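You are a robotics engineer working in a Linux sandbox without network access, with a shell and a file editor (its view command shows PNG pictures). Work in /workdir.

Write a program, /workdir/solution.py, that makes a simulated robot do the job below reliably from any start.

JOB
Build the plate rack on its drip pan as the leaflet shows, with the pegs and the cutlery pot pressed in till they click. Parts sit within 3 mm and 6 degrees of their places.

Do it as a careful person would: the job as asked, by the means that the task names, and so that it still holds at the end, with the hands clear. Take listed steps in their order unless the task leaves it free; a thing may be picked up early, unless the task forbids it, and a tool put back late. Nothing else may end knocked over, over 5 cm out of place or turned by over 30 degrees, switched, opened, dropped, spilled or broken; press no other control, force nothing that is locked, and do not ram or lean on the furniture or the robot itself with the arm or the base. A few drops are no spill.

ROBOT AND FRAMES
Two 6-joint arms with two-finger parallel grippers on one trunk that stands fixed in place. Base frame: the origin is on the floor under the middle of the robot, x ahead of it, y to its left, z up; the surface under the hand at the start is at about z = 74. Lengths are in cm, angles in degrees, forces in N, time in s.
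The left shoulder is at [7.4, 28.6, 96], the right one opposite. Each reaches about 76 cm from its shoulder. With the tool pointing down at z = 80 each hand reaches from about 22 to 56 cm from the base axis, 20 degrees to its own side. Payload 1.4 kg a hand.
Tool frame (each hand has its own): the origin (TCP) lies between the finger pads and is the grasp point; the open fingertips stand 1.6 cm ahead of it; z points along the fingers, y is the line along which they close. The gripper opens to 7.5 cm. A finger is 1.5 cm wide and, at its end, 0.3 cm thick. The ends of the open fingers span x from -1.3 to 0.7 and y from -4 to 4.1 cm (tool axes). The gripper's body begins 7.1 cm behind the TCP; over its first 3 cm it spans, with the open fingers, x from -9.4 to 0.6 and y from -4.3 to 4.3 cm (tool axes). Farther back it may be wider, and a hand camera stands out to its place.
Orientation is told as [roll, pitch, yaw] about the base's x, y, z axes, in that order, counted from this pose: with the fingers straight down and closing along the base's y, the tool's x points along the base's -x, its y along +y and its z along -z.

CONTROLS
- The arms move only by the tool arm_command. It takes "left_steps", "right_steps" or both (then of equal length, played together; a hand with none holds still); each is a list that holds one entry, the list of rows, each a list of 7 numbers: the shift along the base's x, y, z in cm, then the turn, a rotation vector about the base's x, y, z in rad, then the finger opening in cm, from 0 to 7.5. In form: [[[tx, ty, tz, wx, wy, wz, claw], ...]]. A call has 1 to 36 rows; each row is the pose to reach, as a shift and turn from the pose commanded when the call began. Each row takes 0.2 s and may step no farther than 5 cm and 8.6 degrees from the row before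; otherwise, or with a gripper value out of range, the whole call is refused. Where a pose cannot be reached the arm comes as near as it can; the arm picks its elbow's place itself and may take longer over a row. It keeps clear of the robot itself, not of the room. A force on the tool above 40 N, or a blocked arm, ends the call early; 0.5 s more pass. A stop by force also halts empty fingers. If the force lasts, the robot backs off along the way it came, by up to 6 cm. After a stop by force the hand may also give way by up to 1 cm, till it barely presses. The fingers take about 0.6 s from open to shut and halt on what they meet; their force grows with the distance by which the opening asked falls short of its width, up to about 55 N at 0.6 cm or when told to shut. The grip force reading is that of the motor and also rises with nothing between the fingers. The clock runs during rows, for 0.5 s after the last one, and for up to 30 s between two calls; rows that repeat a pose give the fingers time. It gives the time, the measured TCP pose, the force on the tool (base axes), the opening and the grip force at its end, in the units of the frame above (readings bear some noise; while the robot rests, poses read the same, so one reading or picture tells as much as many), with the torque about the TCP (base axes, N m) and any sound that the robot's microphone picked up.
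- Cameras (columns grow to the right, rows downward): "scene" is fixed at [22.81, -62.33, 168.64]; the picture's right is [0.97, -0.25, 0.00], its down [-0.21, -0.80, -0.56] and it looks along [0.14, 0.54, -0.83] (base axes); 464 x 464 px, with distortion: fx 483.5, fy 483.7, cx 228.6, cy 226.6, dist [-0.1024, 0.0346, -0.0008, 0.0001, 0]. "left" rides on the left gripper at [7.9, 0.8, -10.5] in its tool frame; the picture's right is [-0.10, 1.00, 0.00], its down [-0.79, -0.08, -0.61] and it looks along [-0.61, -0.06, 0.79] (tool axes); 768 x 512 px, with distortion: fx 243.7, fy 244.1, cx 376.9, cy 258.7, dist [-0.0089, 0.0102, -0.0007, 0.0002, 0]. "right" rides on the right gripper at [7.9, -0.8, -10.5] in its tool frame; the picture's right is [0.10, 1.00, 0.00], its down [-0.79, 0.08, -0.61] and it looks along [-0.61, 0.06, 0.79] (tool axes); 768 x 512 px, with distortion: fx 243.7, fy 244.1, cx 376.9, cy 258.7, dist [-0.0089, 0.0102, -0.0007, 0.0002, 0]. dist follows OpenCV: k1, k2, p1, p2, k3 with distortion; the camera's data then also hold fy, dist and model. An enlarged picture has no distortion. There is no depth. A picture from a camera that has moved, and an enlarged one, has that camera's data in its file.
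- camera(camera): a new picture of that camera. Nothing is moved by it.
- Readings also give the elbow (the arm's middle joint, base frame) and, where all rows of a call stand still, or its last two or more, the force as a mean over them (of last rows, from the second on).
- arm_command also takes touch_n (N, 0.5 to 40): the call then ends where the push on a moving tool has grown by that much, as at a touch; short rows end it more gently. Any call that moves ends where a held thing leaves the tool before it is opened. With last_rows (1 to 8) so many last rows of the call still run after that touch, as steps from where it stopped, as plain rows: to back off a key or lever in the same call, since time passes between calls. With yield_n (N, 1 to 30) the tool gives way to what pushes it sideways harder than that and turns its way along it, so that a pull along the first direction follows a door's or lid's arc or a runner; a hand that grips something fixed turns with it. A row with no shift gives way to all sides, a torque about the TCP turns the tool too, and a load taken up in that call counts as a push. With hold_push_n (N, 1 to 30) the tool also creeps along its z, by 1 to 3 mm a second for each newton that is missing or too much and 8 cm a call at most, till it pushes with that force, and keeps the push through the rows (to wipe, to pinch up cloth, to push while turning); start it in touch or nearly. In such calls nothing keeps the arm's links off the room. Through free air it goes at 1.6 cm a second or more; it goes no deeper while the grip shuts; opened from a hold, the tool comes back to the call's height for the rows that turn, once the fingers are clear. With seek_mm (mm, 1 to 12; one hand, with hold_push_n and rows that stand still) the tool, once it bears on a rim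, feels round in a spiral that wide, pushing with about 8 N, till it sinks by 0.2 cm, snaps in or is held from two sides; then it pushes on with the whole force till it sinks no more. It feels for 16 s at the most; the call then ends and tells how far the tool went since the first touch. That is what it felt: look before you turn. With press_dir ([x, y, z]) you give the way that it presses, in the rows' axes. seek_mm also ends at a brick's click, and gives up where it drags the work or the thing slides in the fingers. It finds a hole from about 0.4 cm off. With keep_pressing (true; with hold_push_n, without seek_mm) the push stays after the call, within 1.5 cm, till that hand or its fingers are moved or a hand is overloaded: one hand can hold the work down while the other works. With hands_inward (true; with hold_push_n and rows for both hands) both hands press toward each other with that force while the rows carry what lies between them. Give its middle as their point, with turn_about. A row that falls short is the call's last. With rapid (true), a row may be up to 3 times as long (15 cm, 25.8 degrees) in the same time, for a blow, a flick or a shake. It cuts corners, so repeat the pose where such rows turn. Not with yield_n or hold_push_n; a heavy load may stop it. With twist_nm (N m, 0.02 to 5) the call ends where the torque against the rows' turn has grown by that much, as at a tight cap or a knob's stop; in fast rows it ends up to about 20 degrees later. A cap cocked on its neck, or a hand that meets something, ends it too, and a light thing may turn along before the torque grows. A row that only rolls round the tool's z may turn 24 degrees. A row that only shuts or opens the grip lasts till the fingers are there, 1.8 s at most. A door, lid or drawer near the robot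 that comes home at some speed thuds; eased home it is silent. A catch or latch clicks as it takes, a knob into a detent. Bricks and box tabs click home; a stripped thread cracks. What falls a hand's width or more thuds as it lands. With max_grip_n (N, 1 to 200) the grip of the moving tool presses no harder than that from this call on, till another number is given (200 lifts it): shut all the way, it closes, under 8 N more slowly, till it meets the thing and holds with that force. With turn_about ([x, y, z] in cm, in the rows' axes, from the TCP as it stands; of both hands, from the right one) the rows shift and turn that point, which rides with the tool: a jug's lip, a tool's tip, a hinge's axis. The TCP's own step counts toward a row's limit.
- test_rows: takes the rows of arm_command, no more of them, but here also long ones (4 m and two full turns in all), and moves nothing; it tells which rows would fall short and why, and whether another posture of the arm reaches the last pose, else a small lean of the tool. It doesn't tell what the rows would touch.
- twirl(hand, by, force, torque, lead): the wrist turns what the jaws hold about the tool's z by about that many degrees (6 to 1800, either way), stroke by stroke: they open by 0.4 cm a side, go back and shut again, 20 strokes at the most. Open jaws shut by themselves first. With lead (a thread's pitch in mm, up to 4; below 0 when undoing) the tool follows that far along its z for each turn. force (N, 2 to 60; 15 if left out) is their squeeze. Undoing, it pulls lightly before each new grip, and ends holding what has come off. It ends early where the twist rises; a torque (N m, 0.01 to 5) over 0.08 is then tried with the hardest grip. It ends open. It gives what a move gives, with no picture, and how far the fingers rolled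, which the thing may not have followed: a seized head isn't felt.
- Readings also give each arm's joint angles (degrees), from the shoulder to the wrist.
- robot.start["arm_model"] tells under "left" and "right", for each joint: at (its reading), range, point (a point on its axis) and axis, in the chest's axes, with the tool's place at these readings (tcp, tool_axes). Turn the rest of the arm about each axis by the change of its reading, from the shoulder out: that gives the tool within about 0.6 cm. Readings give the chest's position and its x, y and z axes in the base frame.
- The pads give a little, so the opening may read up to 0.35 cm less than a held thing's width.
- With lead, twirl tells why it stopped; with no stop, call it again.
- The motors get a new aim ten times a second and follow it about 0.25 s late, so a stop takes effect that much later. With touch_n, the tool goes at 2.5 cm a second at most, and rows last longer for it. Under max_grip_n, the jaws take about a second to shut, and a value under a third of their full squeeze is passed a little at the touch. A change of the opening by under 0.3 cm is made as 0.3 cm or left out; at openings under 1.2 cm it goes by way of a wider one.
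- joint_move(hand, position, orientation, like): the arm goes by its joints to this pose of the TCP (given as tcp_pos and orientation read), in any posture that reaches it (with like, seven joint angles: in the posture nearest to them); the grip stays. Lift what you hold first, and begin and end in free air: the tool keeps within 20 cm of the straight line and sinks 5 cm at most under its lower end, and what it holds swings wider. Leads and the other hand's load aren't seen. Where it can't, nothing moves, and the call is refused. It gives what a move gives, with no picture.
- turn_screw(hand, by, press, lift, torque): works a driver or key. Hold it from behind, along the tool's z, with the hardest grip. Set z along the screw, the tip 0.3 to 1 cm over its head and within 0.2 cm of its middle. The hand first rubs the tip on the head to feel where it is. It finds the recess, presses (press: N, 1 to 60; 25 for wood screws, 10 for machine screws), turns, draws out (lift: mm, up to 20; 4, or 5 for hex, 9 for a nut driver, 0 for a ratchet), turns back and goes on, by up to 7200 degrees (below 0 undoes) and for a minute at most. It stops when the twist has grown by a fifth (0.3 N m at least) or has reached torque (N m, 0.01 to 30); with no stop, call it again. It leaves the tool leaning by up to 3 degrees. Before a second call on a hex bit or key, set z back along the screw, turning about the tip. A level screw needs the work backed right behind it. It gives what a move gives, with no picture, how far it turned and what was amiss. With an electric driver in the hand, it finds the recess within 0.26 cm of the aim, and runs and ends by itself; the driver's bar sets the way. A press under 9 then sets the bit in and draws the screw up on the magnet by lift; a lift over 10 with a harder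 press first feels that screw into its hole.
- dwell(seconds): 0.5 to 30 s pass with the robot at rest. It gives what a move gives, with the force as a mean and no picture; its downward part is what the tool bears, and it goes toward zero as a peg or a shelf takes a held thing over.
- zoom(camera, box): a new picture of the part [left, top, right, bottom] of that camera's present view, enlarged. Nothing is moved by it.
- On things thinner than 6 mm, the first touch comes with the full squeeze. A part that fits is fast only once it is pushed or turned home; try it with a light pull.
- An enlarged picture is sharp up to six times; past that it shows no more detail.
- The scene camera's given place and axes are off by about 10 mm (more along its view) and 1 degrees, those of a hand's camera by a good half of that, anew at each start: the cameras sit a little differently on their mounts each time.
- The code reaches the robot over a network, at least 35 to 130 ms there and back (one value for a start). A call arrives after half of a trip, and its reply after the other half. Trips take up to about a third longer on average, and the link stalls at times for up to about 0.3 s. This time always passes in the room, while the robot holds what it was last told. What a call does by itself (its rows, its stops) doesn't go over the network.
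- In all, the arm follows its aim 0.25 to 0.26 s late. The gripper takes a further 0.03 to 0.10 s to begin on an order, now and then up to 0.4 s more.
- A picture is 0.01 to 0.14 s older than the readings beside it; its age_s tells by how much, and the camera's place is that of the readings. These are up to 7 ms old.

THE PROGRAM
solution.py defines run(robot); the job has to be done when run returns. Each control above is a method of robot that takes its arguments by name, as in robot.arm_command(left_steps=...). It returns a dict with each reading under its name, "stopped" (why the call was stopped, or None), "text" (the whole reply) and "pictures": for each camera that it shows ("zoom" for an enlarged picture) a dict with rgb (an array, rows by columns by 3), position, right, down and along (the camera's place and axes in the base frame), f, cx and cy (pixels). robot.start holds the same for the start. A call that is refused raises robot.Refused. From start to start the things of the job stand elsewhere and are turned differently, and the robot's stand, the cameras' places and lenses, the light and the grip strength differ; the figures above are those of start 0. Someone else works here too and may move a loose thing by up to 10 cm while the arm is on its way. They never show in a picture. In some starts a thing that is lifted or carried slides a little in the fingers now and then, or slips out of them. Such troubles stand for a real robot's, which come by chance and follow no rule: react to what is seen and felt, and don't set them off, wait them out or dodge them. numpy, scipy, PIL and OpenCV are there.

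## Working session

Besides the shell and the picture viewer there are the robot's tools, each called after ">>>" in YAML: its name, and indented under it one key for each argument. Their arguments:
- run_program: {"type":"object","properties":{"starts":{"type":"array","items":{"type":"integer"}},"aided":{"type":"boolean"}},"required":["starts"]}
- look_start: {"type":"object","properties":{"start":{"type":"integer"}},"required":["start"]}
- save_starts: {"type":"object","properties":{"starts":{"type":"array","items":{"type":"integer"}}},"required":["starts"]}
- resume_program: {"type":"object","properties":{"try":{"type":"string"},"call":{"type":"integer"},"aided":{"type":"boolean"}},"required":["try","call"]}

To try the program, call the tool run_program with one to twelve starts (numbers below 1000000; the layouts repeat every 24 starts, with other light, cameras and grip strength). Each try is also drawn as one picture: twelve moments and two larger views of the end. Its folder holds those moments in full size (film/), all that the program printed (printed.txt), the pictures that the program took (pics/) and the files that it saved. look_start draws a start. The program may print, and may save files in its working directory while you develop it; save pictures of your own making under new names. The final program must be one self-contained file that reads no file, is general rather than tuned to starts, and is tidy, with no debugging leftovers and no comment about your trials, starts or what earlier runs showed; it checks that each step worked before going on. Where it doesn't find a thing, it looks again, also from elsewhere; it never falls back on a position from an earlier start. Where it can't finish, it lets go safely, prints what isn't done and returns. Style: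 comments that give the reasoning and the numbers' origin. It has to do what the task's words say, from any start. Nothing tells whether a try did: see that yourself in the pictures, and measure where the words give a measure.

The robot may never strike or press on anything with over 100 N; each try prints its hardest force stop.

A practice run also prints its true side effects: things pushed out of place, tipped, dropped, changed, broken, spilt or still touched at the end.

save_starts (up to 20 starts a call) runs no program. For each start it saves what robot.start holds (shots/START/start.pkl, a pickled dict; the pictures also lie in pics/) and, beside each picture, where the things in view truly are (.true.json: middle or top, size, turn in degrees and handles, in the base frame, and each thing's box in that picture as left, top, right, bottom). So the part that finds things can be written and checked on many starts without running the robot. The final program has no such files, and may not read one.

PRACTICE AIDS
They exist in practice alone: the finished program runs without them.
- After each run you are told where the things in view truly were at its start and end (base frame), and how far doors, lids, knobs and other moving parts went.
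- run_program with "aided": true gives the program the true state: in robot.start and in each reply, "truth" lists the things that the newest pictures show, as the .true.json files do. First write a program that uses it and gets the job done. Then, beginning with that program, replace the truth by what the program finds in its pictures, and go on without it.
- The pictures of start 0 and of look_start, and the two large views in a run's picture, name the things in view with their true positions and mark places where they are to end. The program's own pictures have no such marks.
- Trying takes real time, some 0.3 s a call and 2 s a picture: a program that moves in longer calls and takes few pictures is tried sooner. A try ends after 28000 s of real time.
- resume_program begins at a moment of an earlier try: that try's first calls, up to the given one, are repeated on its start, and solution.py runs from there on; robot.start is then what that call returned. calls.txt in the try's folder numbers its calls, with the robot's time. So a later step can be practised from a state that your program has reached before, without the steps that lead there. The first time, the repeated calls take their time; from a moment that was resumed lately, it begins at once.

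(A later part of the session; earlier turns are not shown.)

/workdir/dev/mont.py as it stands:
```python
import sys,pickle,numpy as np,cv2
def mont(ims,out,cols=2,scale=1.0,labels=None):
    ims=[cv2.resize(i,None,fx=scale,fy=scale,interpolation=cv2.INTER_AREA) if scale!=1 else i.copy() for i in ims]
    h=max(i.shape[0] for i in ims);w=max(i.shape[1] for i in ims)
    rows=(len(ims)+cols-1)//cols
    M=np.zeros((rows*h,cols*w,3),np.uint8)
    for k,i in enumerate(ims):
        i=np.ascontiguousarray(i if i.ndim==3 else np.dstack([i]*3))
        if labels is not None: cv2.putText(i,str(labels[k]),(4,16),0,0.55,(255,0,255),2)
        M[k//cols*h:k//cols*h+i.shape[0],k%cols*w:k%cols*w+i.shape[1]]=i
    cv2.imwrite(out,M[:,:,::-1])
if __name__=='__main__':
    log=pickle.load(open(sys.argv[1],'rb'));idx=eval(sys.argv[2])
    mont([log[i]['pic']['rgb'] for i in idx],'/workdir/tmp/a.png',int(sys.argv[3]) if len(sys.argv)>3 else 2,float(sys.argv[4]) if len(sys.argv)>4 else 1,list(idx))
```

View /workdir/tmp/a.png

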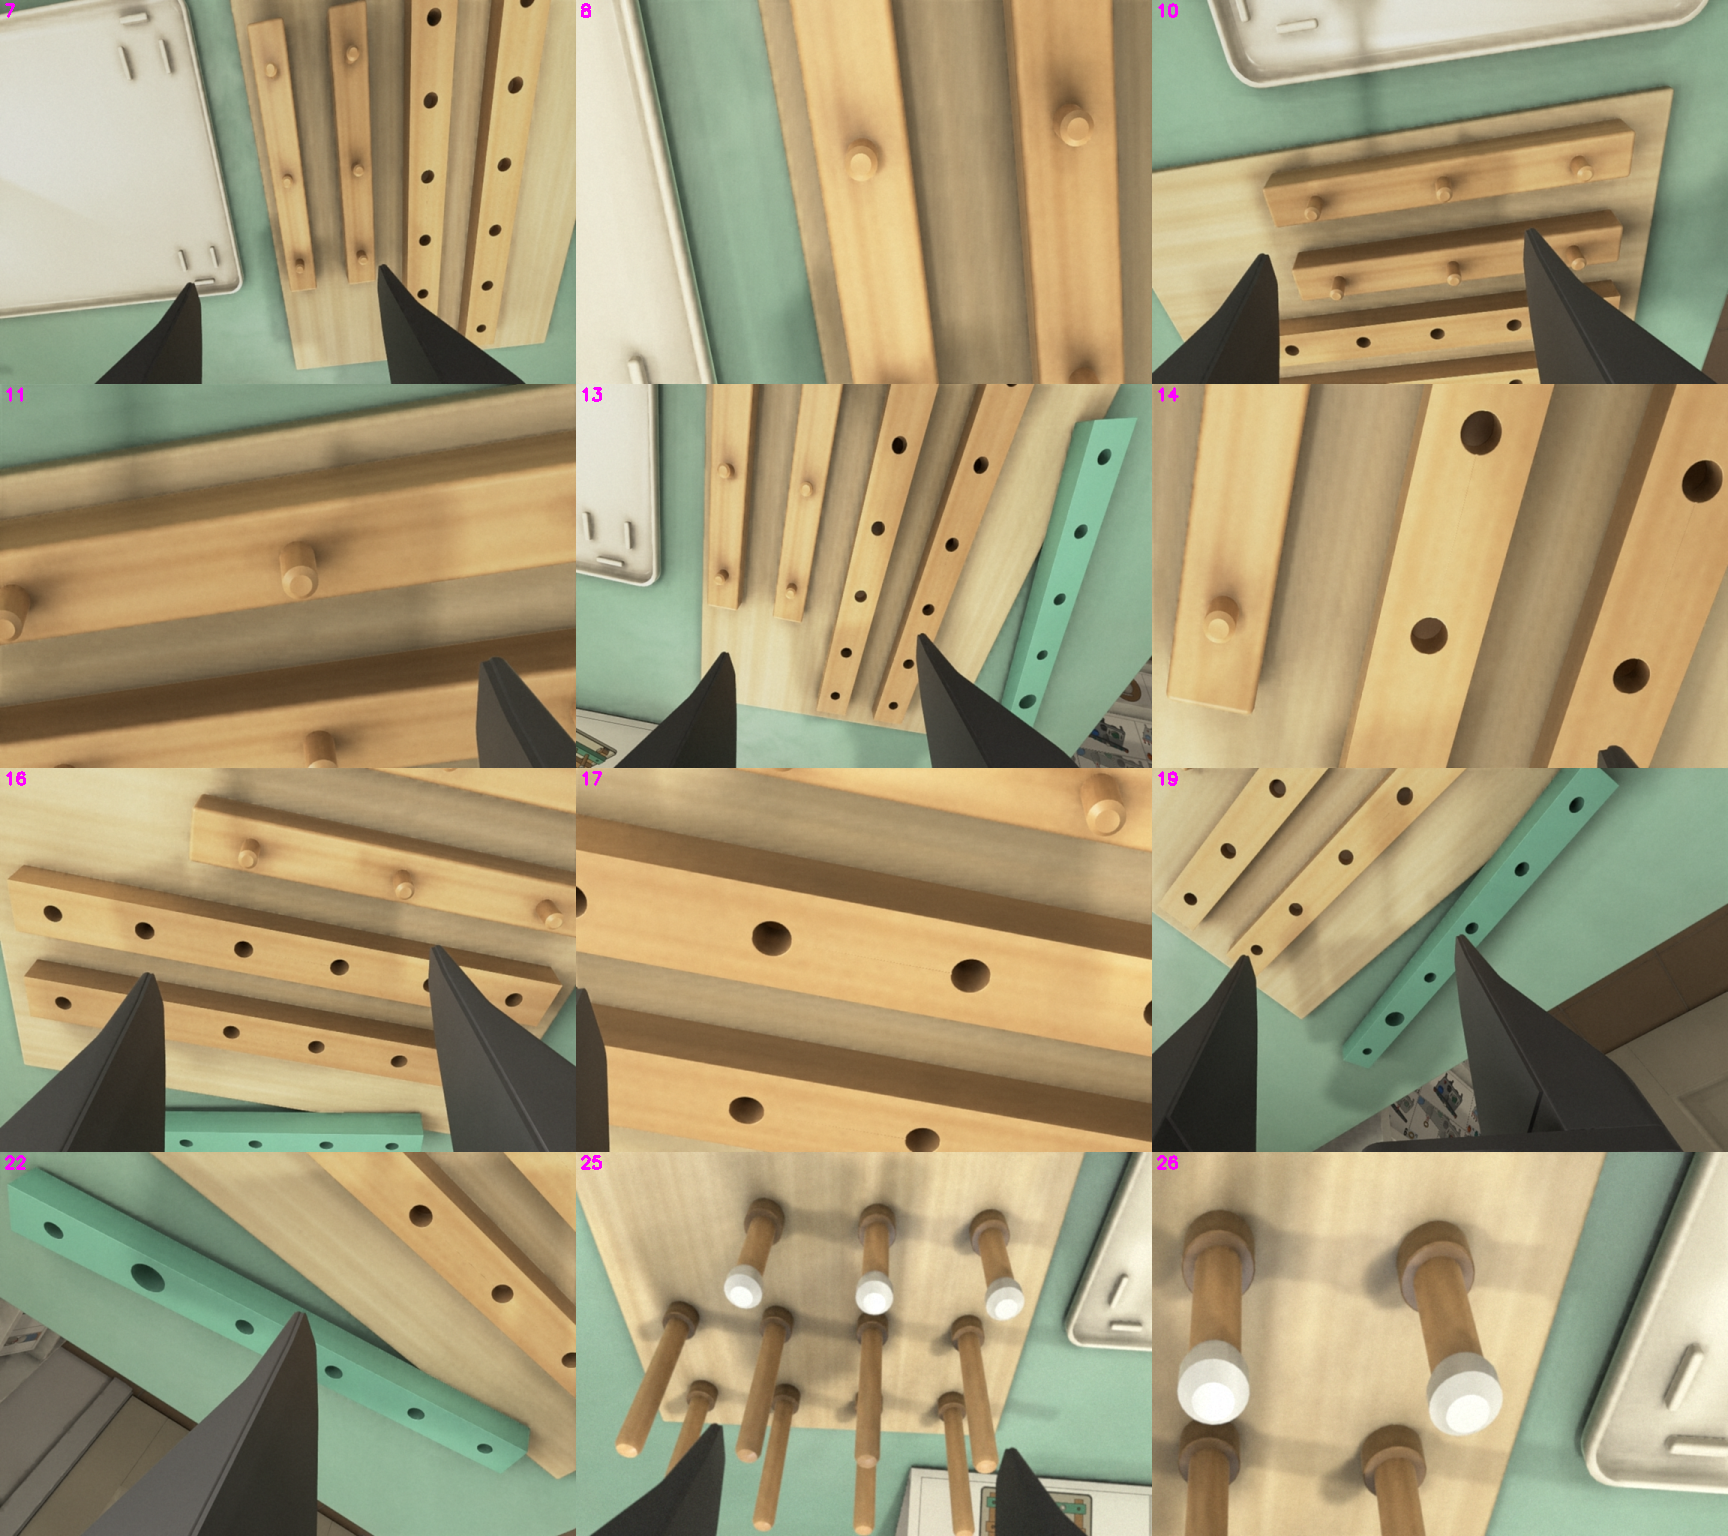

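```bash
cd /workdir; cat > tmp/c.py <<'EOF'
import sys; sys.path.insert(0,'dev')
from mont import *
ims=[]
for s in (2,4,6,7,9,11):
    p=pickle.load(open(f'shots/{s}/start.pkl','rb'))['pictures']['left']['rgb'][:300]
    f=np.log(cv2.GaussianBlur(p.astype(np.float32),(0,0),0.7)+8)
    a=f[...,0]-f[...,2]
    ims+=[p,cv2.applyColorMap(np.clip((a+0.2)*200,0,255).astype(np.uint8),cv2.COLORMAP_TURBO)[:,:,::-1]]
mont(ims,'tmp/a.png',2,0.9)
EOF
python3 tmp/c.py
```

```text
(no output)
```

View /workdir/tmp/a.png

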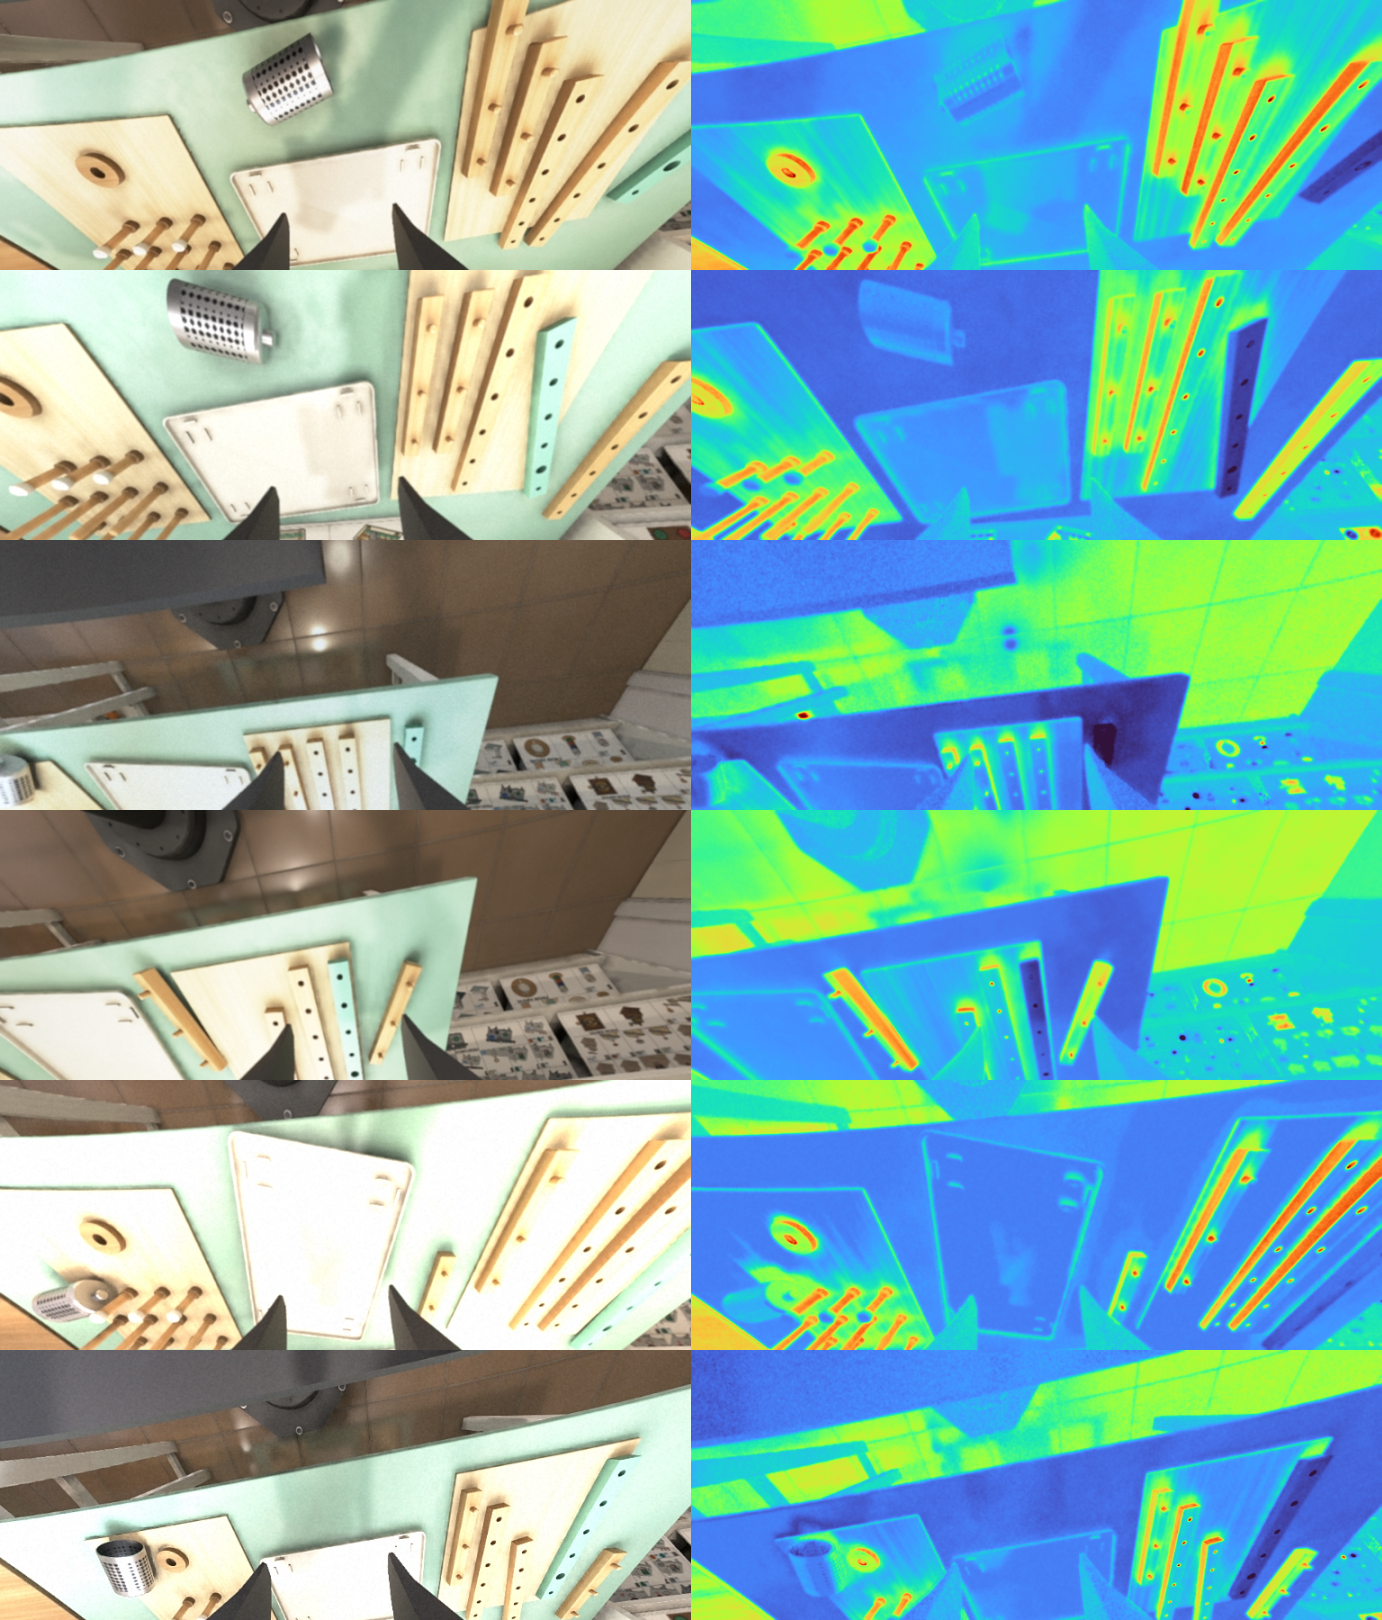

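```bash
cd /workdir; python3 dev/mont.py runs/005_start5/log.pkl "[0,1,12,13,15,16,18,21,24]" 3 0.7
```

```text
(no output)
```

View /workdir/tmp/a.png

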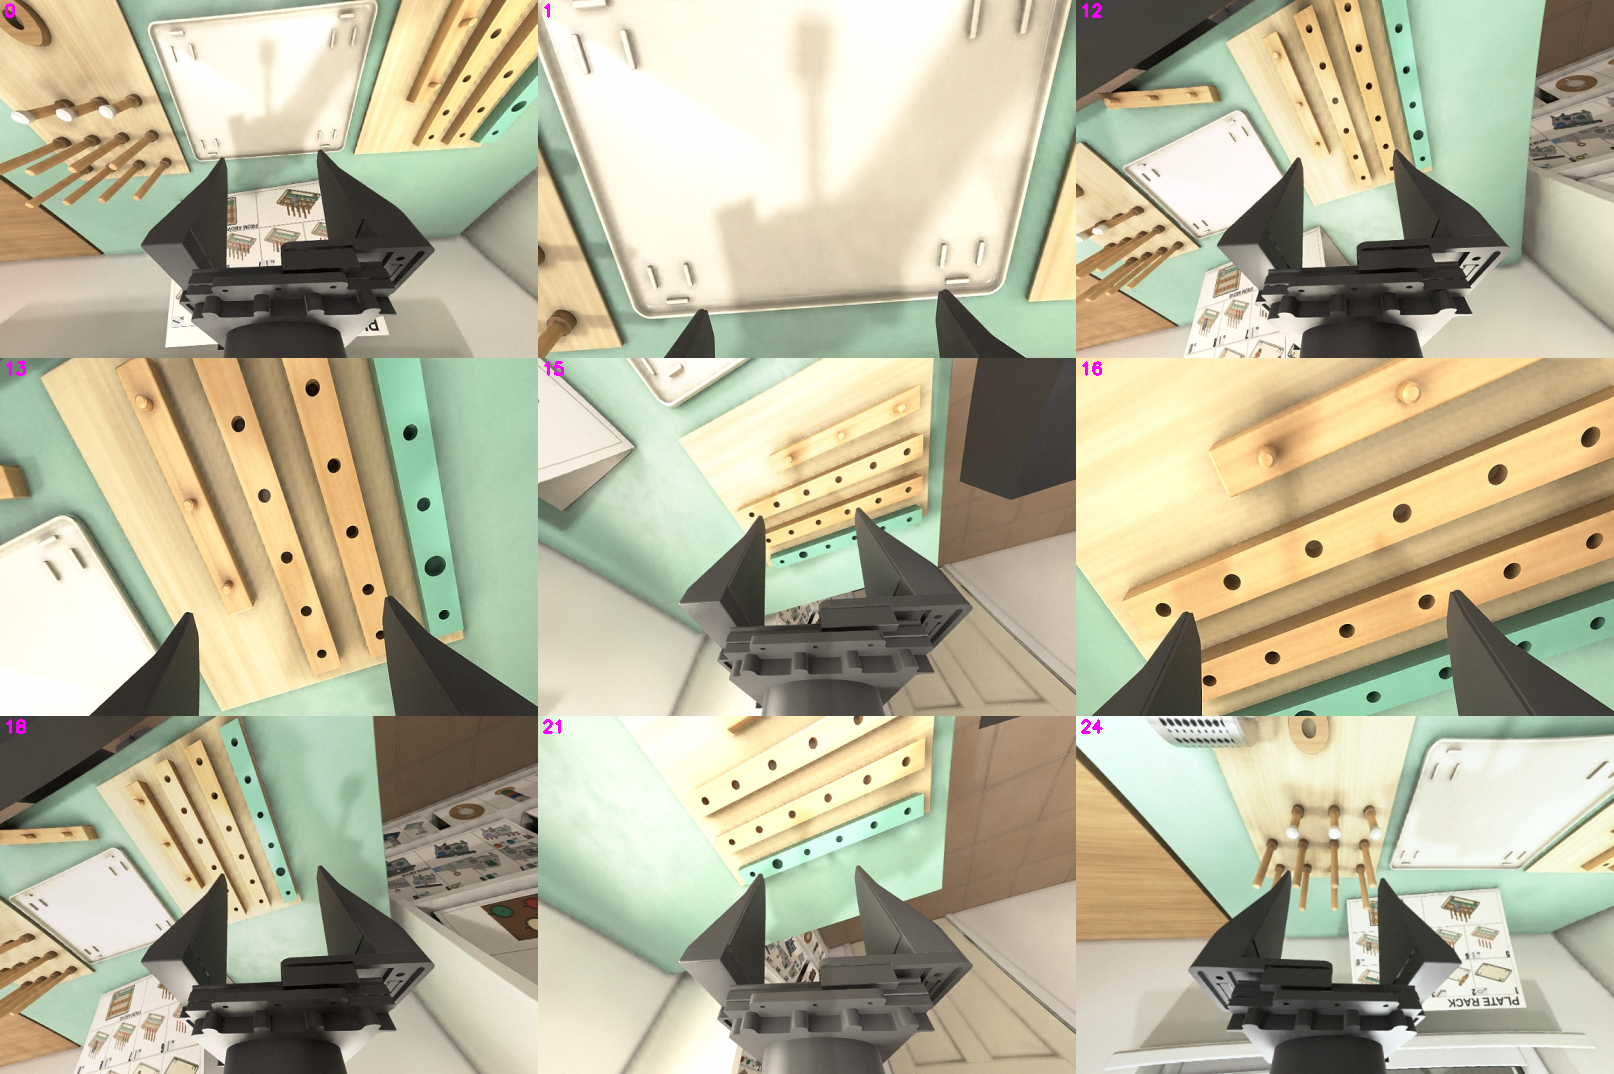

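```bash
mkdir -p /workdir/src && cd /workdir && cat > src/a_geom.py <<'EOF'
import itertools
import math

import cv2
import numpy as np
from scipy import ndimage
from scipy.spatial.transform import Rotation

# ---------------------------------------------------------------------------------------------
# Poses: 4 x 4 matrices, lengths in cm
# ---------------------------------------------------------------------------------------------

UP = np.array([0.0, 0.0, 1.0])
FINGERS_DOWN = np.diag([-1.0, 1.0, -1.0])  # the tool's axes at orientation [0, 0, 0]


def pose(position=(0, 0, 0), rotation=None):
    out = np.eye(4)
    out[:3, 3] = position
    if rotation is not None:
        out[:3, :3] = rotation
    return out


def turn(vector):
    """Rotation matrix of a rotation vector (rad)."""
    return cv2.Rodrigues(np.asarray(vector, float))[0]


def turn_of(matrix):
    return Rotation.from_matrix(matrix[:3, :3]).as_rotvec()


def yawed(degrees):
    return turn([0, 0, math.radians(degrees)])


def yaw_of(frame):
    return math.degrees(math.atan2(frame[1, 0], frame[0, 0]))


def wrap(degrees, period=360):
    return (degrees + period / 2) % period - period / 2


def inv(frame):
    return pose(-frame[:3, :3].T @ frame[:3, 3], frame[:3, :3].T)


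def apply(frame, points):
    return np.asarray(points, float) @ frame[:3, :3].T + frame[:3, 3]


def shifted(frame, shift):
    return pose(shift) @ frame


def nudged(frame, step):
    """The frame shifted by step[:3] and turned about its origin by step[3:], in its parent's axes."""
    return pose(frame[:3, 3] + step[:3], turn(step[3:]) @ frame[:3, :3])


def gap(frame, start):
    """The step that nudged() needs to get from start to frame."""
    return np.r_[frame[:3, 3] - start[:3, 3], turn_of(frame[:3, :3] @ start[:3, :3].T)]


def norm(vector):
    return np.linalg.norm(vector, axis=-1)


def unit(vector):
    return vector / (norm(vector)[..., None] + 1e-12)


def tool_pose(position, heading, lean):
    """Fingers closing level, the camera looking toward `heading`, and the fingers swung from
    straight down toward that heading by `lean` (degrees)."""
    return pose(position, yawed(heading) @ turn([0, -math.radians(lean), 0]) @ FINGERS_DOWN)
EOF
cat > src/b_kin.py <<'EOF'


# ---------------------------------------------------------------------------------------------
# Arm kinematics
# ---------------------------------------------------------------------------------------------

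class Linkage:
    """One arm in closed form, sized from robot.start["arm_model"].

    Joint vectors (rad) are alike for both arms: azimuth, shoulder, elbow, wrist pitch, wrist
    swing and roll, the last two being zero with the camera on the robot's side of the hand."""

    def __init__(self, model, chest):
        point = np.array(model["point"]) + chest
        axis = np.array(model["axis"])
        tcp, tool_z = np.array(model["tcp"]) + chest, -axis[6] * np.sign(axis[6][2])
        self.base = np.r_[point[0][:2], point[1][2]]
        self.offset = norm(point[1] - self.base)
        self.upper, self.fore = norm(point[3] - point[1]), norm(point[4] - point[3])
        wrist = point[5] + axis[5] * ((point[4] - point[5]) @ axis[5])
        self.neck = norm(wrist - point[4])
        self.length = (tcp - wrist) @ tool_z
        self.crank = norm(tcp - wrist - self.length * tool_z)
        bend = math.acos(unit(point[3] - point[1]) @ unit(point[4] - point[3]))
        self.kink = math.radians(model["at"][3]) - bend
        limits = np.radians(np.delete(model["range"], 2, axis=0))
        limits[0] = np.sort(limits[0] * axis[0][2])
        limits[4] -= math.pi / 2
        self.limits = limits

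    def chain(self, q):
        """The tool's pose, and a point on and the direction of each joint's axis."""
        out, side = np.array([math.cos(q[0]), math.sin(q[0]), 0]), np.array([-math.sin(q[0]), math.cos(q[0]), 0])

        def along(angle):
            return out * math.sin(angle) + UP * math.cos(angle)

        shoulder = self.base + self.offset * out
        elbow = shoulder + self.upper * along(q[1])
        pitch = elbow + self.fore * along(q[1] + q[2] - self.kink)
        neck, hinge = along(q[1] + q[2] + q[3]), along(q[1] + q[2] + q[3] - math.pi / 2)
        wrist = pitch + self.neck * neck
        z = neck * math.cos(q[4]) + side * math.sin(q[4])
        y0 = side * math.cos(q[4]) - neck * math.sin(q[4])
        x = -hinge * math.cos(q[5]) + y0 * math.sin(q[5])
        y = y0 * math.cos(q[5]) + hinge * math.sin(q[5])
        tool = pose(wrist + self.length * z + self.crank * x, np.column_stack([x, y, z]))
        return (tool, np.array([self.base, shoulder, elbow, pitch, wrist, wrist]),
                np.array([UP, side, side, side, hinge, z]))

    def joints(self, tool):
        """The joint vector with the elbow up that gives this pose; None out of reach."""
        x, z = tool[:3, 0], tool[:3, 2]
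        wrist = tool[:3, 3] - self.length * z - self.crank * x - self.base
        azimuth = math.atan2(wrist[1], wrist[0])
        out = np.array([math.cos(azimuth), math.sin(azimuth), 0])
        side = np.array([-out[1], out[0], 0])
        neck = math.atan2(z @ out, z[2]) % math.tau
        swing = math.asin(max(-1.0, min(1.0, z @ side)))
        far = wrist @ out - self.offset - self.neck * math.sin(neck)
        high = wrist[2] - self.neck * math.cos(neck)
        cosine = (far ** 2 + high ** 2 - self.upper ** 2 - self.fore ** 2) / (2 * self.upper * self.fore)
        if abs(cosine) >= 1:
            return None
        bend = math.acos(cosine)
        shoulder = math.atan2(far, high) - math.atan2(self.fore * math.sin(bend), self.upper + self.fore * cosine)
        hinge = -out * math.cos(neck) + UP * math.sin(neck)
        roll = math.atan2(tool[:3, 1] @ hinge, -x @ hinge)
        elbow = bend + self.kink
        return np.array([azimuth, shoulder, elbow, neck - shoulder - elbow, swing, roll])

    def slack(self, q):
        """Degrees to the nearest joint limit, a straight elbow counting as one."""
        if q is None:
            return -90.0
        return math.degrees(min((q - self.limits[:, 0]).min(), (self.limits[:, 1] - q).min(), q[2] - self.kink))
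EOF
cat > dev/lib.py <<'EOF'
import glob,sys,pickle,time,json
sys.path.insert(0,'/workdir/dev')
from mont import mont
for _f in sorted(glob.glob('/workdir/src/[a-z]_*.py')):
    exec(compile(open(_f).read(),_f,'exec'),globals())
np.set_printoptions(precision=2,suppress=True,linewidth=170)
EOF
cat > tmp/t.py <<'EOF'
import sys; sys.path.insert(0,'/workdir/dev')
from lib import *
for s in (0,3):
  st=pickle.load(open(f'shots/{s}/start.pkl','rb'))
  for side in('left','right'):
    m=st['arm_model'][side];k=Linkage(m,np.array(st['chest position']))
    T=pose(np.array(m['tcp'])+st['chest position'],np.array(m['tool_axes']).T)
    q=k.joints(T);print({a:np.round(b,3) for a,b in vars(k).items() if a!='limits'},np.degrees(q),m['at'],np.abs(k.chain(q)[0]-T).max())
    p=st['pictures'][side];C=pose(p['position'],np.column_stack([p['right'],p['down'],p['along']]))
    print((inv(T)@C)[:3].round(4).tolist(),p['f'],p['fy'],p['cx'],p['cy'],p['dist'].tolist())
print(np.degrees(k.limits))
log=pickle.load(open('runs/005_start1/log.pkl','rb'))
st=pickle.load(open(f'shots/1/start.pkl','rb'));k=Linkage(st['arm_model']['left'],np.array(st['chest position']))
for e in log[6:24:3]:
    r=e['read'];T=pose(r['left_tcp_pos'],Rotation.from_euler('xyz',r['left_orientation'],degrees=True).as_matrix()@FINGERS_DOWN)
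    print(np.degrees(k.joints(T)),r['left_joint angles'],gap(T,pose(*e['cmd']))*[1,1,1,57,57,57])
EOF
python3 tmp/t.py
```

```text
{'base': array([ 5.98, 30.  , 96.01]), 'offset': np.float64(2.001), 'upper': np.float64(26.399), 'fore': np.float64(25.223), 'neck': np.float64(7.399), 'length': np.float64(16.635), 'crank': np.float64(4.407), 'kink': np.float64(0.24)} [-44.34  17.75  81.97  80.    -0.34 -44.09] [44.35, 17.76, 0.0, 81.96, 80.01, 89.67, 44.1] 0.000768030146460319
[[-0.0971, -0.7865, -0.61, 7.9803], [0.9954, -0.0776, -0.0584, 0.8067], [-0.0015, -0.6129, 0.7903, -10.4313]] 243.7 244.1 376.9 258.7 [-0.0089, 0.0102, -0.0007, 0.0002, 0.0]
{'base': array([  5.98, -30.  ,  96.01]), 'offset': np.float64(1.994), 'upper': np.float64(26.401), 'fore': np.float64(25.217), 'neck': np.float64(7.402), 'length': np.float64(16.629), 'crank': np.float64(4.397), 'kink': np.float64(0.241)} [-45.49   3.91 106.25  69.52  -0.32 -45.15] [-45.48, 3.88, 0.0, 106.26, 69.54, 90.32, -45.14] 0.0007512804844225229
[[0.0977, -0.7866, -0.6097, 7.8844], [0.9953, 0.0765, 0.0607, -0.8901], [-0.0011, -0.6127, 0.7904, -10.464]] 243.7 244.1 376.9 258.7 [-0.0089, 0.0102, -0.0007, 0.0002, 0.0]
{'base': array([ 6.  , 29.98, 95.99]), 'offset': np.float64(1.998), 'upper': np.float64(26.397), 'fore': np.float64(25.229), 'neck': np.float64(7.395), 'length': np.float64(16.628), 'crank': np.float64(4.399), 'kink': np.float64(0.24)} [-35.59  23.86  81.2   74.72   0.31 -35.36] [35.59, 23.86, 0.0, 81.19, 74.72, 90.31, 35.37] 0.00040328353762220104
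[[-0.0962, -0.7877, -0.6085, 7.9772], [0.9953, -0.0769, -0.0579, 0.7305], [-0.0011, -0.6113, 0.7913, -10.4791]] 243.7 244.1 376.9 258.7 [-0.0089, 0.0102, -0.0007, 0.0002, 0.0]
{'base': array([  6.  , -30.02,  95.99]), 'offset': np.float64(2.001), 'upper': np.float64(26.397), 'fore': np.float64(25.226), 'neck': np.float64(7.398), 'length': np.float64(16.631), 'crank': np.float64(4.402), 'kink': np.float64(0.24)} [-40.07   4.37  89.47  85.75  -0.46 -39.68] [-40.06, 4.38, 0.0, 89.47, 85.75, 90.46, -39.68] 0.0010277896199824
[[0.0989, -0.7875, -0.6084, 7.7827], [0.9951, 0.0775, 0.0613, -0.7845], [-0.0012, -0.6114, 0.7913, -10.4947]] 243.7 244.1 376.9 258.7 [-0.0089, 0.0102, -0.0007, 0.0002, 0.0]
[[-148.  173.]
 [ -88.  118.]
 [   2.  175.]
 [ -88.   88.]
 [ -88.   88.]
 [-118.  118.]]
[ 3.96 36.21 68.7  84.99  0.36  3.8 ] [-3.9, 36.2, 0.0, 68.8, 84.9, 90.4, -3.8] [ 0.15 -0.04 -0.12 -0.29 -0.1   0.15]
[  7.1   18.21 101.79  60.31  -0.06 -82.5 ] [-7.1, 18.2, 0.0, 101.8, 60.2, 89.9, 82.5] [-0.05  0.01  0.   -0.1   0.3  -0.4 ]
[15.81 45.28 54.62 87.77  0.55 -4.85] [-15.8, 45.3, 0.0, 54.6, 87.7, 90.5, 4.9] [-0.82 -3.26 -0.96  1.6  -2.15 20.41]
[ 17.41  22.78  97.65  57.93   1.47 -92.45] [-17.4, 22.8, 0.0, 97.7, 57.9, 91.4, 92.5] [-1.05 -3.15 -1.02  1.67 -1.43 19.77]
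[ 29.41  52.91  43.34  87.42   0.05 -25.05] [-29.4, 53.0, 0.0, 43.1, 87.6, 90.1, 25.1] [ -1.52 -10.53  -2.51   4.63  -5.4   53.97]
[  26.69   25.78   97.08   52.93    4.96 -116.9 ] [-26.7, 25.8, 0.0, 97.0, 52.9, 95.0, 116.9] [ -1.67 -10.57  -2.58   5.1   -4.35  53.43]
```

```bash
cd /workdir && cat > tmp/t.py <<'EOF'
import sys; sys.path.insert(0,'/workdir/dev')
from lib import *
def blobs(rgb):
    g=cv2.GaussianBlur(rgb.astype(np.float32).mean(2),(0,0),0.8)
    bg=cv2.morphologyEx(g,cv2.MORPH_CLOSE,np.ones((51,51)))
    n,l,st,c=cv2.connectedComponentsWithStats((g<0.55*bg).astype(np.uint8))
    return [(c[i].round(1),st[i,2],st[i,3]) for i in range(1,n) if st[i,4]>15 and st[i,4]>0.65*st[i,2]*st[i,3]]
log=pickle.load(open('runs/005_start1/log.pkl','rb'))
for i in (16,22):
    print(i,blobs(log[i]['pic']['rgb']))
mont([log[i]['pic']['rgb'] for i in (16,22)],'tmp/a.png',1,1.6)
EOF
python3 tmp/t.py
```

```text
16 [(array([340.9, 102.2]), np.int32(9), np.int32(13)), (array([278.6, 179.8]), np.int32(11), np.int32(5)), (array([ 70.1, 193.6]), np.int32(24), np.int32(21)), (array([192.2, 216.5]), np.int32(25), np.int32(22)), (array([452.4, 226.8]), np.int32(7), np.int32(4)), (array([324.1, 241.1]), np.int32(24), np.int32(21)), (array([451.8, 265.1]), np.int32(24), np.int32(21)), (array([194.3, 294. ]), np.int32(45), np.int32(36)), (array([568.9, 289.4]), np.int32(9), np.int32(17)), (array([765.8, 295.5]), np.int32(4), np.int32(9)), (array([684.1, 308.7]), np.int32(22), np.int32(17)), (array([ 83.7, 312.8]), np.int32(21), np.int32(17)), (array([307.6, 351.6]), np.int32(21), np.int32(16)), (array([420.9, 371.3]), np.int32(21), np.int32(16)), (array([531.1, 390.4]), np.int32(21), np.int32(14)), (array([550. , 459.5]), np.int32(16), np.int32(2)), (array([246.9, 499.6]), np.int32(15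), np.int32(9)), (array([339.3, 501. ]), np.int32(16), np.int32(9)), (array([434. , 502.5]), np.int32(17), np.int32(8)), (array([521.7, 503.8]), np.int32(16), np.int32(8))]
22 [(array([557.9,   5.1]), np.int32(4), np.int32(6)), (array([560.3,  84. ]), np.int32(30), np.int32(27)), (array([195.7, 165.2]), np.int32(44), np.int32(32)), (array([669. , 187.7]), np.int32(28), np.int32(23)), (array([325.3, 232.1]), np.int32(24), np.int32(17)), (array([ 12.7, 253.8]), np.int32(8), np.int32(4)), (array([759.1, 276.4]), np.int32(19), np.int32(17)), (array([444.1, 292.4]), np.int32(22), np.int32(15)), (array([553.7, 347.5]), np.int32(21), np.int32(12)), (array([645.7, 394.2]), np.int32(19), np.int32(9))]
```

View /workdir/tmp/a.png

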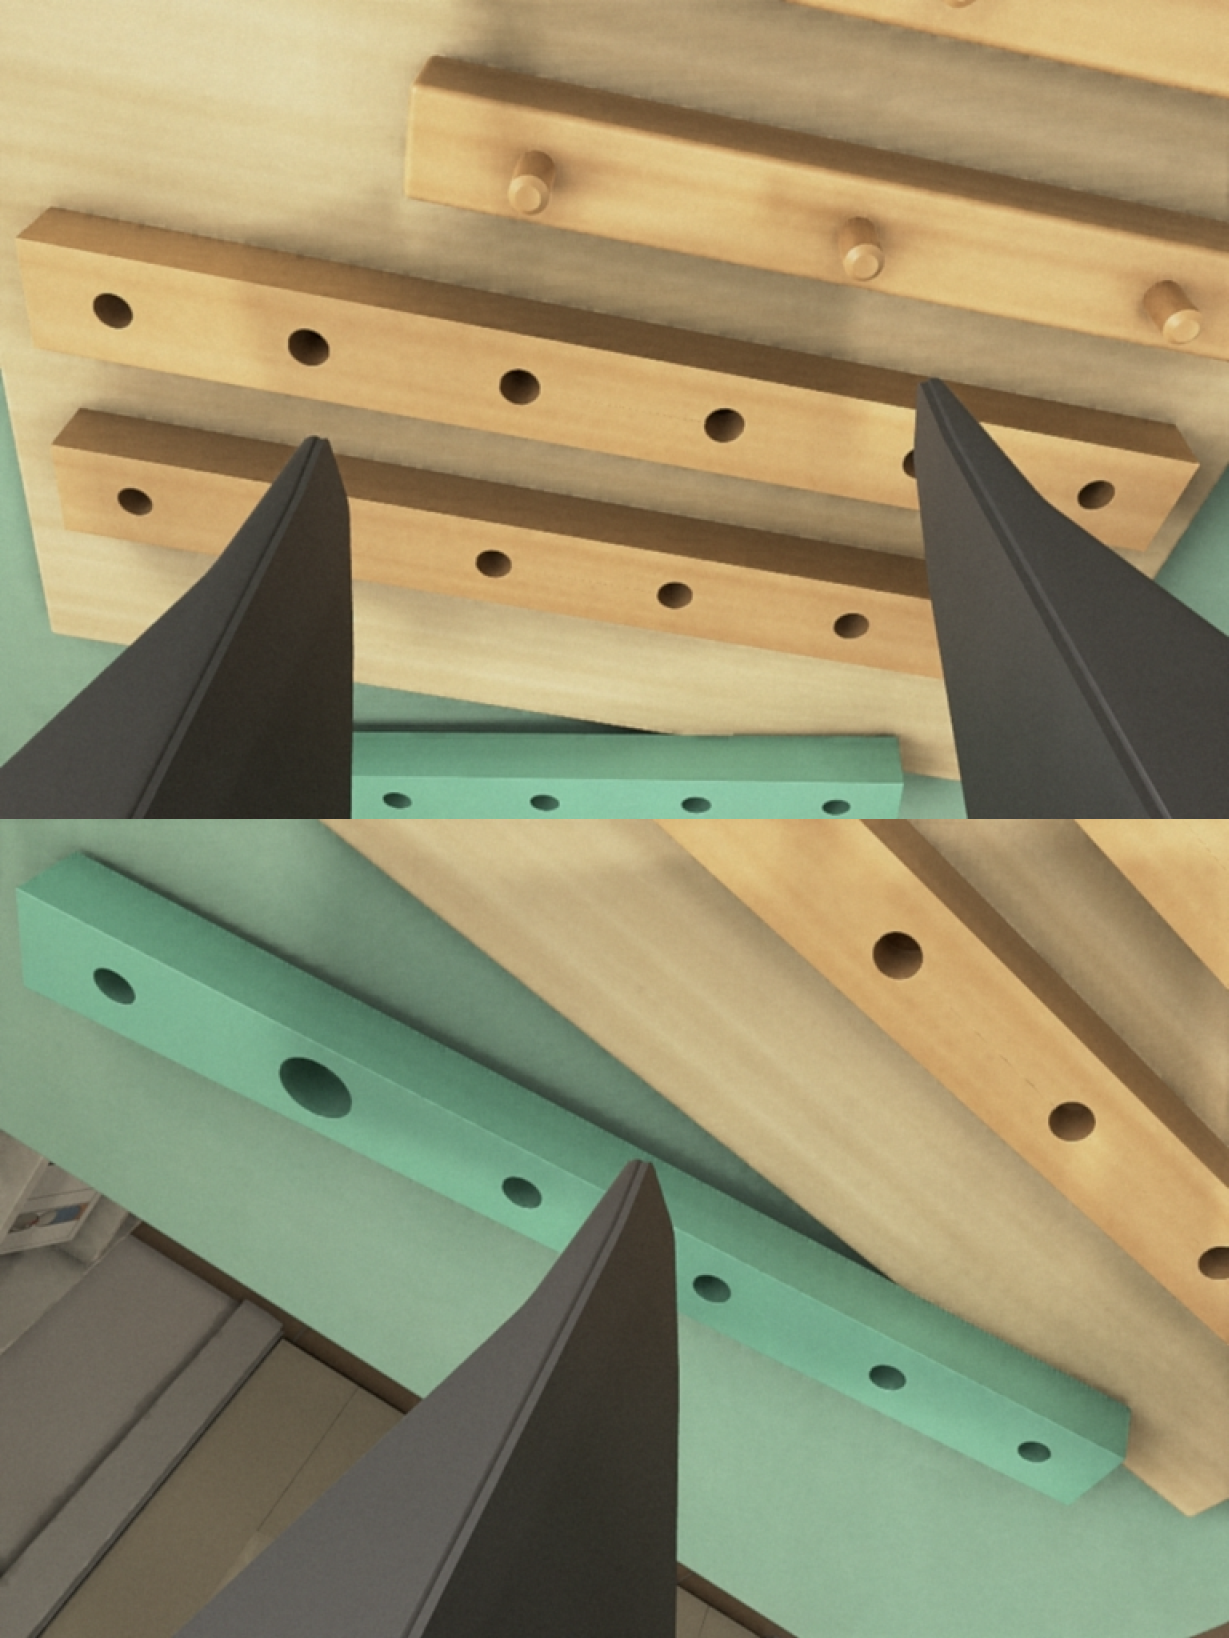

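```bash
cd /workdir && cat > tmp/t.py <<'EOF'
import sys; sys.path.insert(0,'/workdir/dev')
from lib import *
log=pickle.load(open('runs/005_start1/log.pkl','rb'))
def meas(i,c,pts,off=0):
    p=log[i]['pic'];K=np.array([[p['f'],0,p['cx']],[0,p['f'],p['cy']],[0,0,1]])
    c=(np.array(c,float)-[0,off])/1.6
    O=np.array([[-14,-1.4,0],[14,-1.4,0],[14,1.4,0],[-14,1.4,0]],float)*[1,-1,1]
    ok,r,t=cv2.solvePnP(O,c,K,None,flags=cv2.SOLVEPNP_IPPE);r,t=cv2.solvePnPRefineLM(O,c,K,None,r,t)
    T=pose(t.ravel(),turn(r.ravel()));E=inv(T);print('eye',E[:3,3],'res',cv2.projectPoints(O,r,t,K,None)[0].reshape(-1,2)-c)
    for u,v,z in pts:
        d=E[:3,:3]@np.linalg.solve(K,[u/1.6,(v-off)/1.6,1]);print((E[:3,3]+d*(z-E[2,3])/d[2]))
meas(16,[(17,237),(1199,463),(1146,550),(33,346)],[(113,310,0),(308,347,0),(519,386,0),(724,425,0),(1096,494,0),(499,385,0),(540,388,0),(92,307,0),(133,314,0),
 (414,84,.6),(405,196,.6),(528,194,1.9),(863,262,1.9),(1182,326,1.9),(843,258,1.7),(884,262,1.7),(850,262,1.9),(876,263,1.9)])
meas(22,[(17,887),(1126,1459),(1072,1505),(24,985)],[(114,986,0),(315,1087,0),(521,1192,0),(712,1288,0),(887,1377,0),(1034,1451,0),(280,1070,0),(351,1105,0),(502,1185,0),(541,1200,0),(94,976,0),(135,997,0)],819)
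EOF
python3 tmp/t.py
```

```text
eye [-1.65 13.91 23.26] res [[-0.54 -0.62]
 [ 0.52 -0.33]
 [-0.69  0.36]
 [ 0.7   0.66]]
[-12.03  -0.01   0.  ]
[-7.55 -0.02  0.  ]
[-2.56 -0.01  0.  ]
[ 2.47 -0.02  0.  ]
[12.   -0.01  0.  ]
[-3.03 -0.08  0.  ]
[-2.06  0.05  0.  ]
[-12.51  -0.03   0.  ]
[-11.58  -0.01   0.  ]
[-5.41  6.6   0.6 ]
[-5.44  4.33  0.6 ]
[-2.86  5.41  1.9 ]
[3.92 5.41 1.9 ]
[10.71  5.42  1.9 ]
[3.55 5.32 1.7 ]
[4.38 5.41 1.7 ]
[3.66 5.35 1.9 ]
[4.18 5.44 1.9 ]
eye [ 1.13 22.86 19.46] res [[-0.29 -0.17]
 [ 1.01 -0.11]
 [-1.14  0.06]
 [ 0.36  0.23]]
[-12.03  -0.03   0.  ]
[-7.55 -0.01  0.  ]
[-2.55 -0.04  0.  ]
[ 2.47 -0.02  0.  ]
[ 7.46 -0.04  0.  ]
[11.96 -0.03  0.  ]
[-8.35 -0.03  0.  ]
[-6.7 -0.   0. ]
[-3.01 -0.12  0.  ]
[-2.06  0.03  0.  ]
[-12.46  -0.03   0.  ]
[-11.58  -0.04   0.  ]
```

```bash
cd /workdir && cat > dev/arm0.py <<'EOF'
from lib import *
def read_pose(r,side): return pose(r[side+'_tcp_pos'],Rotation.from_euler('xyz',r[side+'_orientation'],degrees=True).as_matrix()@FINGERS_DOWN)
class Arm0:
    def __init__(s,robot,side,log):
        s.r=robot;s.side=side;s.log=log;s.last=robot.start
        s.k=Linkage(robot.start['arm_model'][side],np.array(robot.start['chest position']))
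        s.T=read_pose(robot.start,side);s.g=robot.start[side+'_grip_width'];s.prev=s.T
    def meas(s): return read_pose(s.last,s.side)
    def play(s,Ts,g=None,**kw):
        g=s.g if g is None else g
        for i in range(0,len(Ts),36):
            ch=Ts[i:i+36]
            rows=[[*map(float,gap(T,s.T)),float(g)] for T in ch]
            s.last=s.r.arm_command(**{s.side+'_steps':[rows]},**kw)
            s.prev=ch[-2] if len(ch)>1 else s.T
            s.T=ch[-1];s.g=g
            if s.last['stopped']: print('STOP',s.last['stopped'])
        return s.last
    def jpath(s,T):
        a,b=s.k.joints(s.T),s.k.joints(T)
        for n in range(1,200):
            Ts=[s.k.chain(a+(b-a)*i/n)[0] for i in range(n+1)]
            d=np.array([gap(y,x) for x,y in zip(Ts,Ts[1:])])
            if norm(d[:,:3]).max()<4 and norm(d[:,3:]).max()<0.14: return Ts[1:]
    def line(s,T,g=None,step=3.,hold=0,**kw):
        d=gap(T,s.T);n=max(1,math.ceil(norm(d[:3])/step),math.ceil(norm(d[3:])/0.13))
        return s.play([nudged(s.T,d*i/n) for i in range(1,n+1)]+[T]*hold,g,**kw)
    def shot(s,box=None,tag=''):
        r=s.r.camera(camera=s.side) if box is None else s.r.zoom(camera=s.side,box=[int(b) for b in box])
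        pic=list(r['pictures'].values())[0]
        s.log.append(dict(side=s.side,pic=pic,read={k:v for k,v in s.last.items() if k not in('pictures','text')},tag=tag,box=box,cmd=s.T,prev=s.prev,truth=r.get('truth')))
        return pic
EOF
cat > solution.py <<'EOF'
import sys; sys.path.insert(0,'/workdir/dev')
from arm0 import *
def run(robot):
    log=[];t0=time.time();rng=np.random.default_rng(1)
    L=Arm0(robot,'left',log);R=Arm0(robot,'right',log)
    T={}
    for t in robot.start['truth']: T.setdefault(t['name'],[]).append(t)
    pan=np.array(T['drip pan'][0]['centre']);pegs=np.mean([t['centre'] for t in T['long peg']],0)
    rails=np.mean([t['centre'] for t in T['plain rail']],0)
    xmax=pegs[0]+6
    L.play(L.jpath(tool_pose([28,40,100],0,10)));R.play(R.jpath(tool_pose([28,-40,100],0,10)))
    for A,targets in((L,[pan,rails,(pan+rails)/2]),(R,[pan,pegs-[5,0,4],(pan+pegs)/2])):
        n=0
        while n<26:
            c=targets[n%3]+np.r_[rng.normal(0,3,2),0]
            az=np.degrees(np.arctan2(*(c-A.k.base)[1::-1]));h=az+rng.uniform(-100,100);l=rng.uniform(-25,45)
            X=tool_pose([0,0,0],h,l);d=X[:3,:3]@unit(np.array([-0.25,0,0.97]));cam=c-d*rng.uniform(22,36)
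            X[:3,3]=cam-X[:3,:3]@[7.9,0,-10.5]
            q=A.k.joints(X)
            if A.k.slack(q)<6 or min(X[2,3],cam[2])<(90 if A is R or X[1,3]<10 else 86) or max(cam[0],apply(X,[-5,0,-12])[0],X[0,3])>xmax or min(cam[0],X[0,3])<20: continue
            Ts=A.jpath(X)
            if min(min(t[2,3],apply(t,[7.9,0,-10.5])[2]) for t in Ts)<min(90,X[2,3]-0.5,A.T[2,3]-.5) or min(t[0,3] for t in Ts)<18 or max(t[0,3] for t in Ts)>xmax: continue
            A.play(Ts+[Ts[-1]]);A.prev=Ts[-2] if len(Ts)>1 else A.prev
            A.shot([96,0,672,384],'cal');n+=1
        A.play(A.jpath(tool_pose([28,40 if A is L else -40,100],0,10)))
        A.shot([256,170,512,340],'fingers')
    if pan[0]>44:
        L.play(L.jpath(tool_pose([32,14,98],-90,50)))
        for h,g in((0,7.5),(90,7.5),(90,1.3),(-60,1.3)):
            R.play(R.jpath(tool_pose([34,-16,100],h,0)),g);L.shot([234,60,534,260],'other');L.shot(None,'other')
    pickle.dump(dict(log=log,start=robot.start),open('log.pkl','wb'))
    print(time.time()-t0)
EOF
```

```text
(no output)
```

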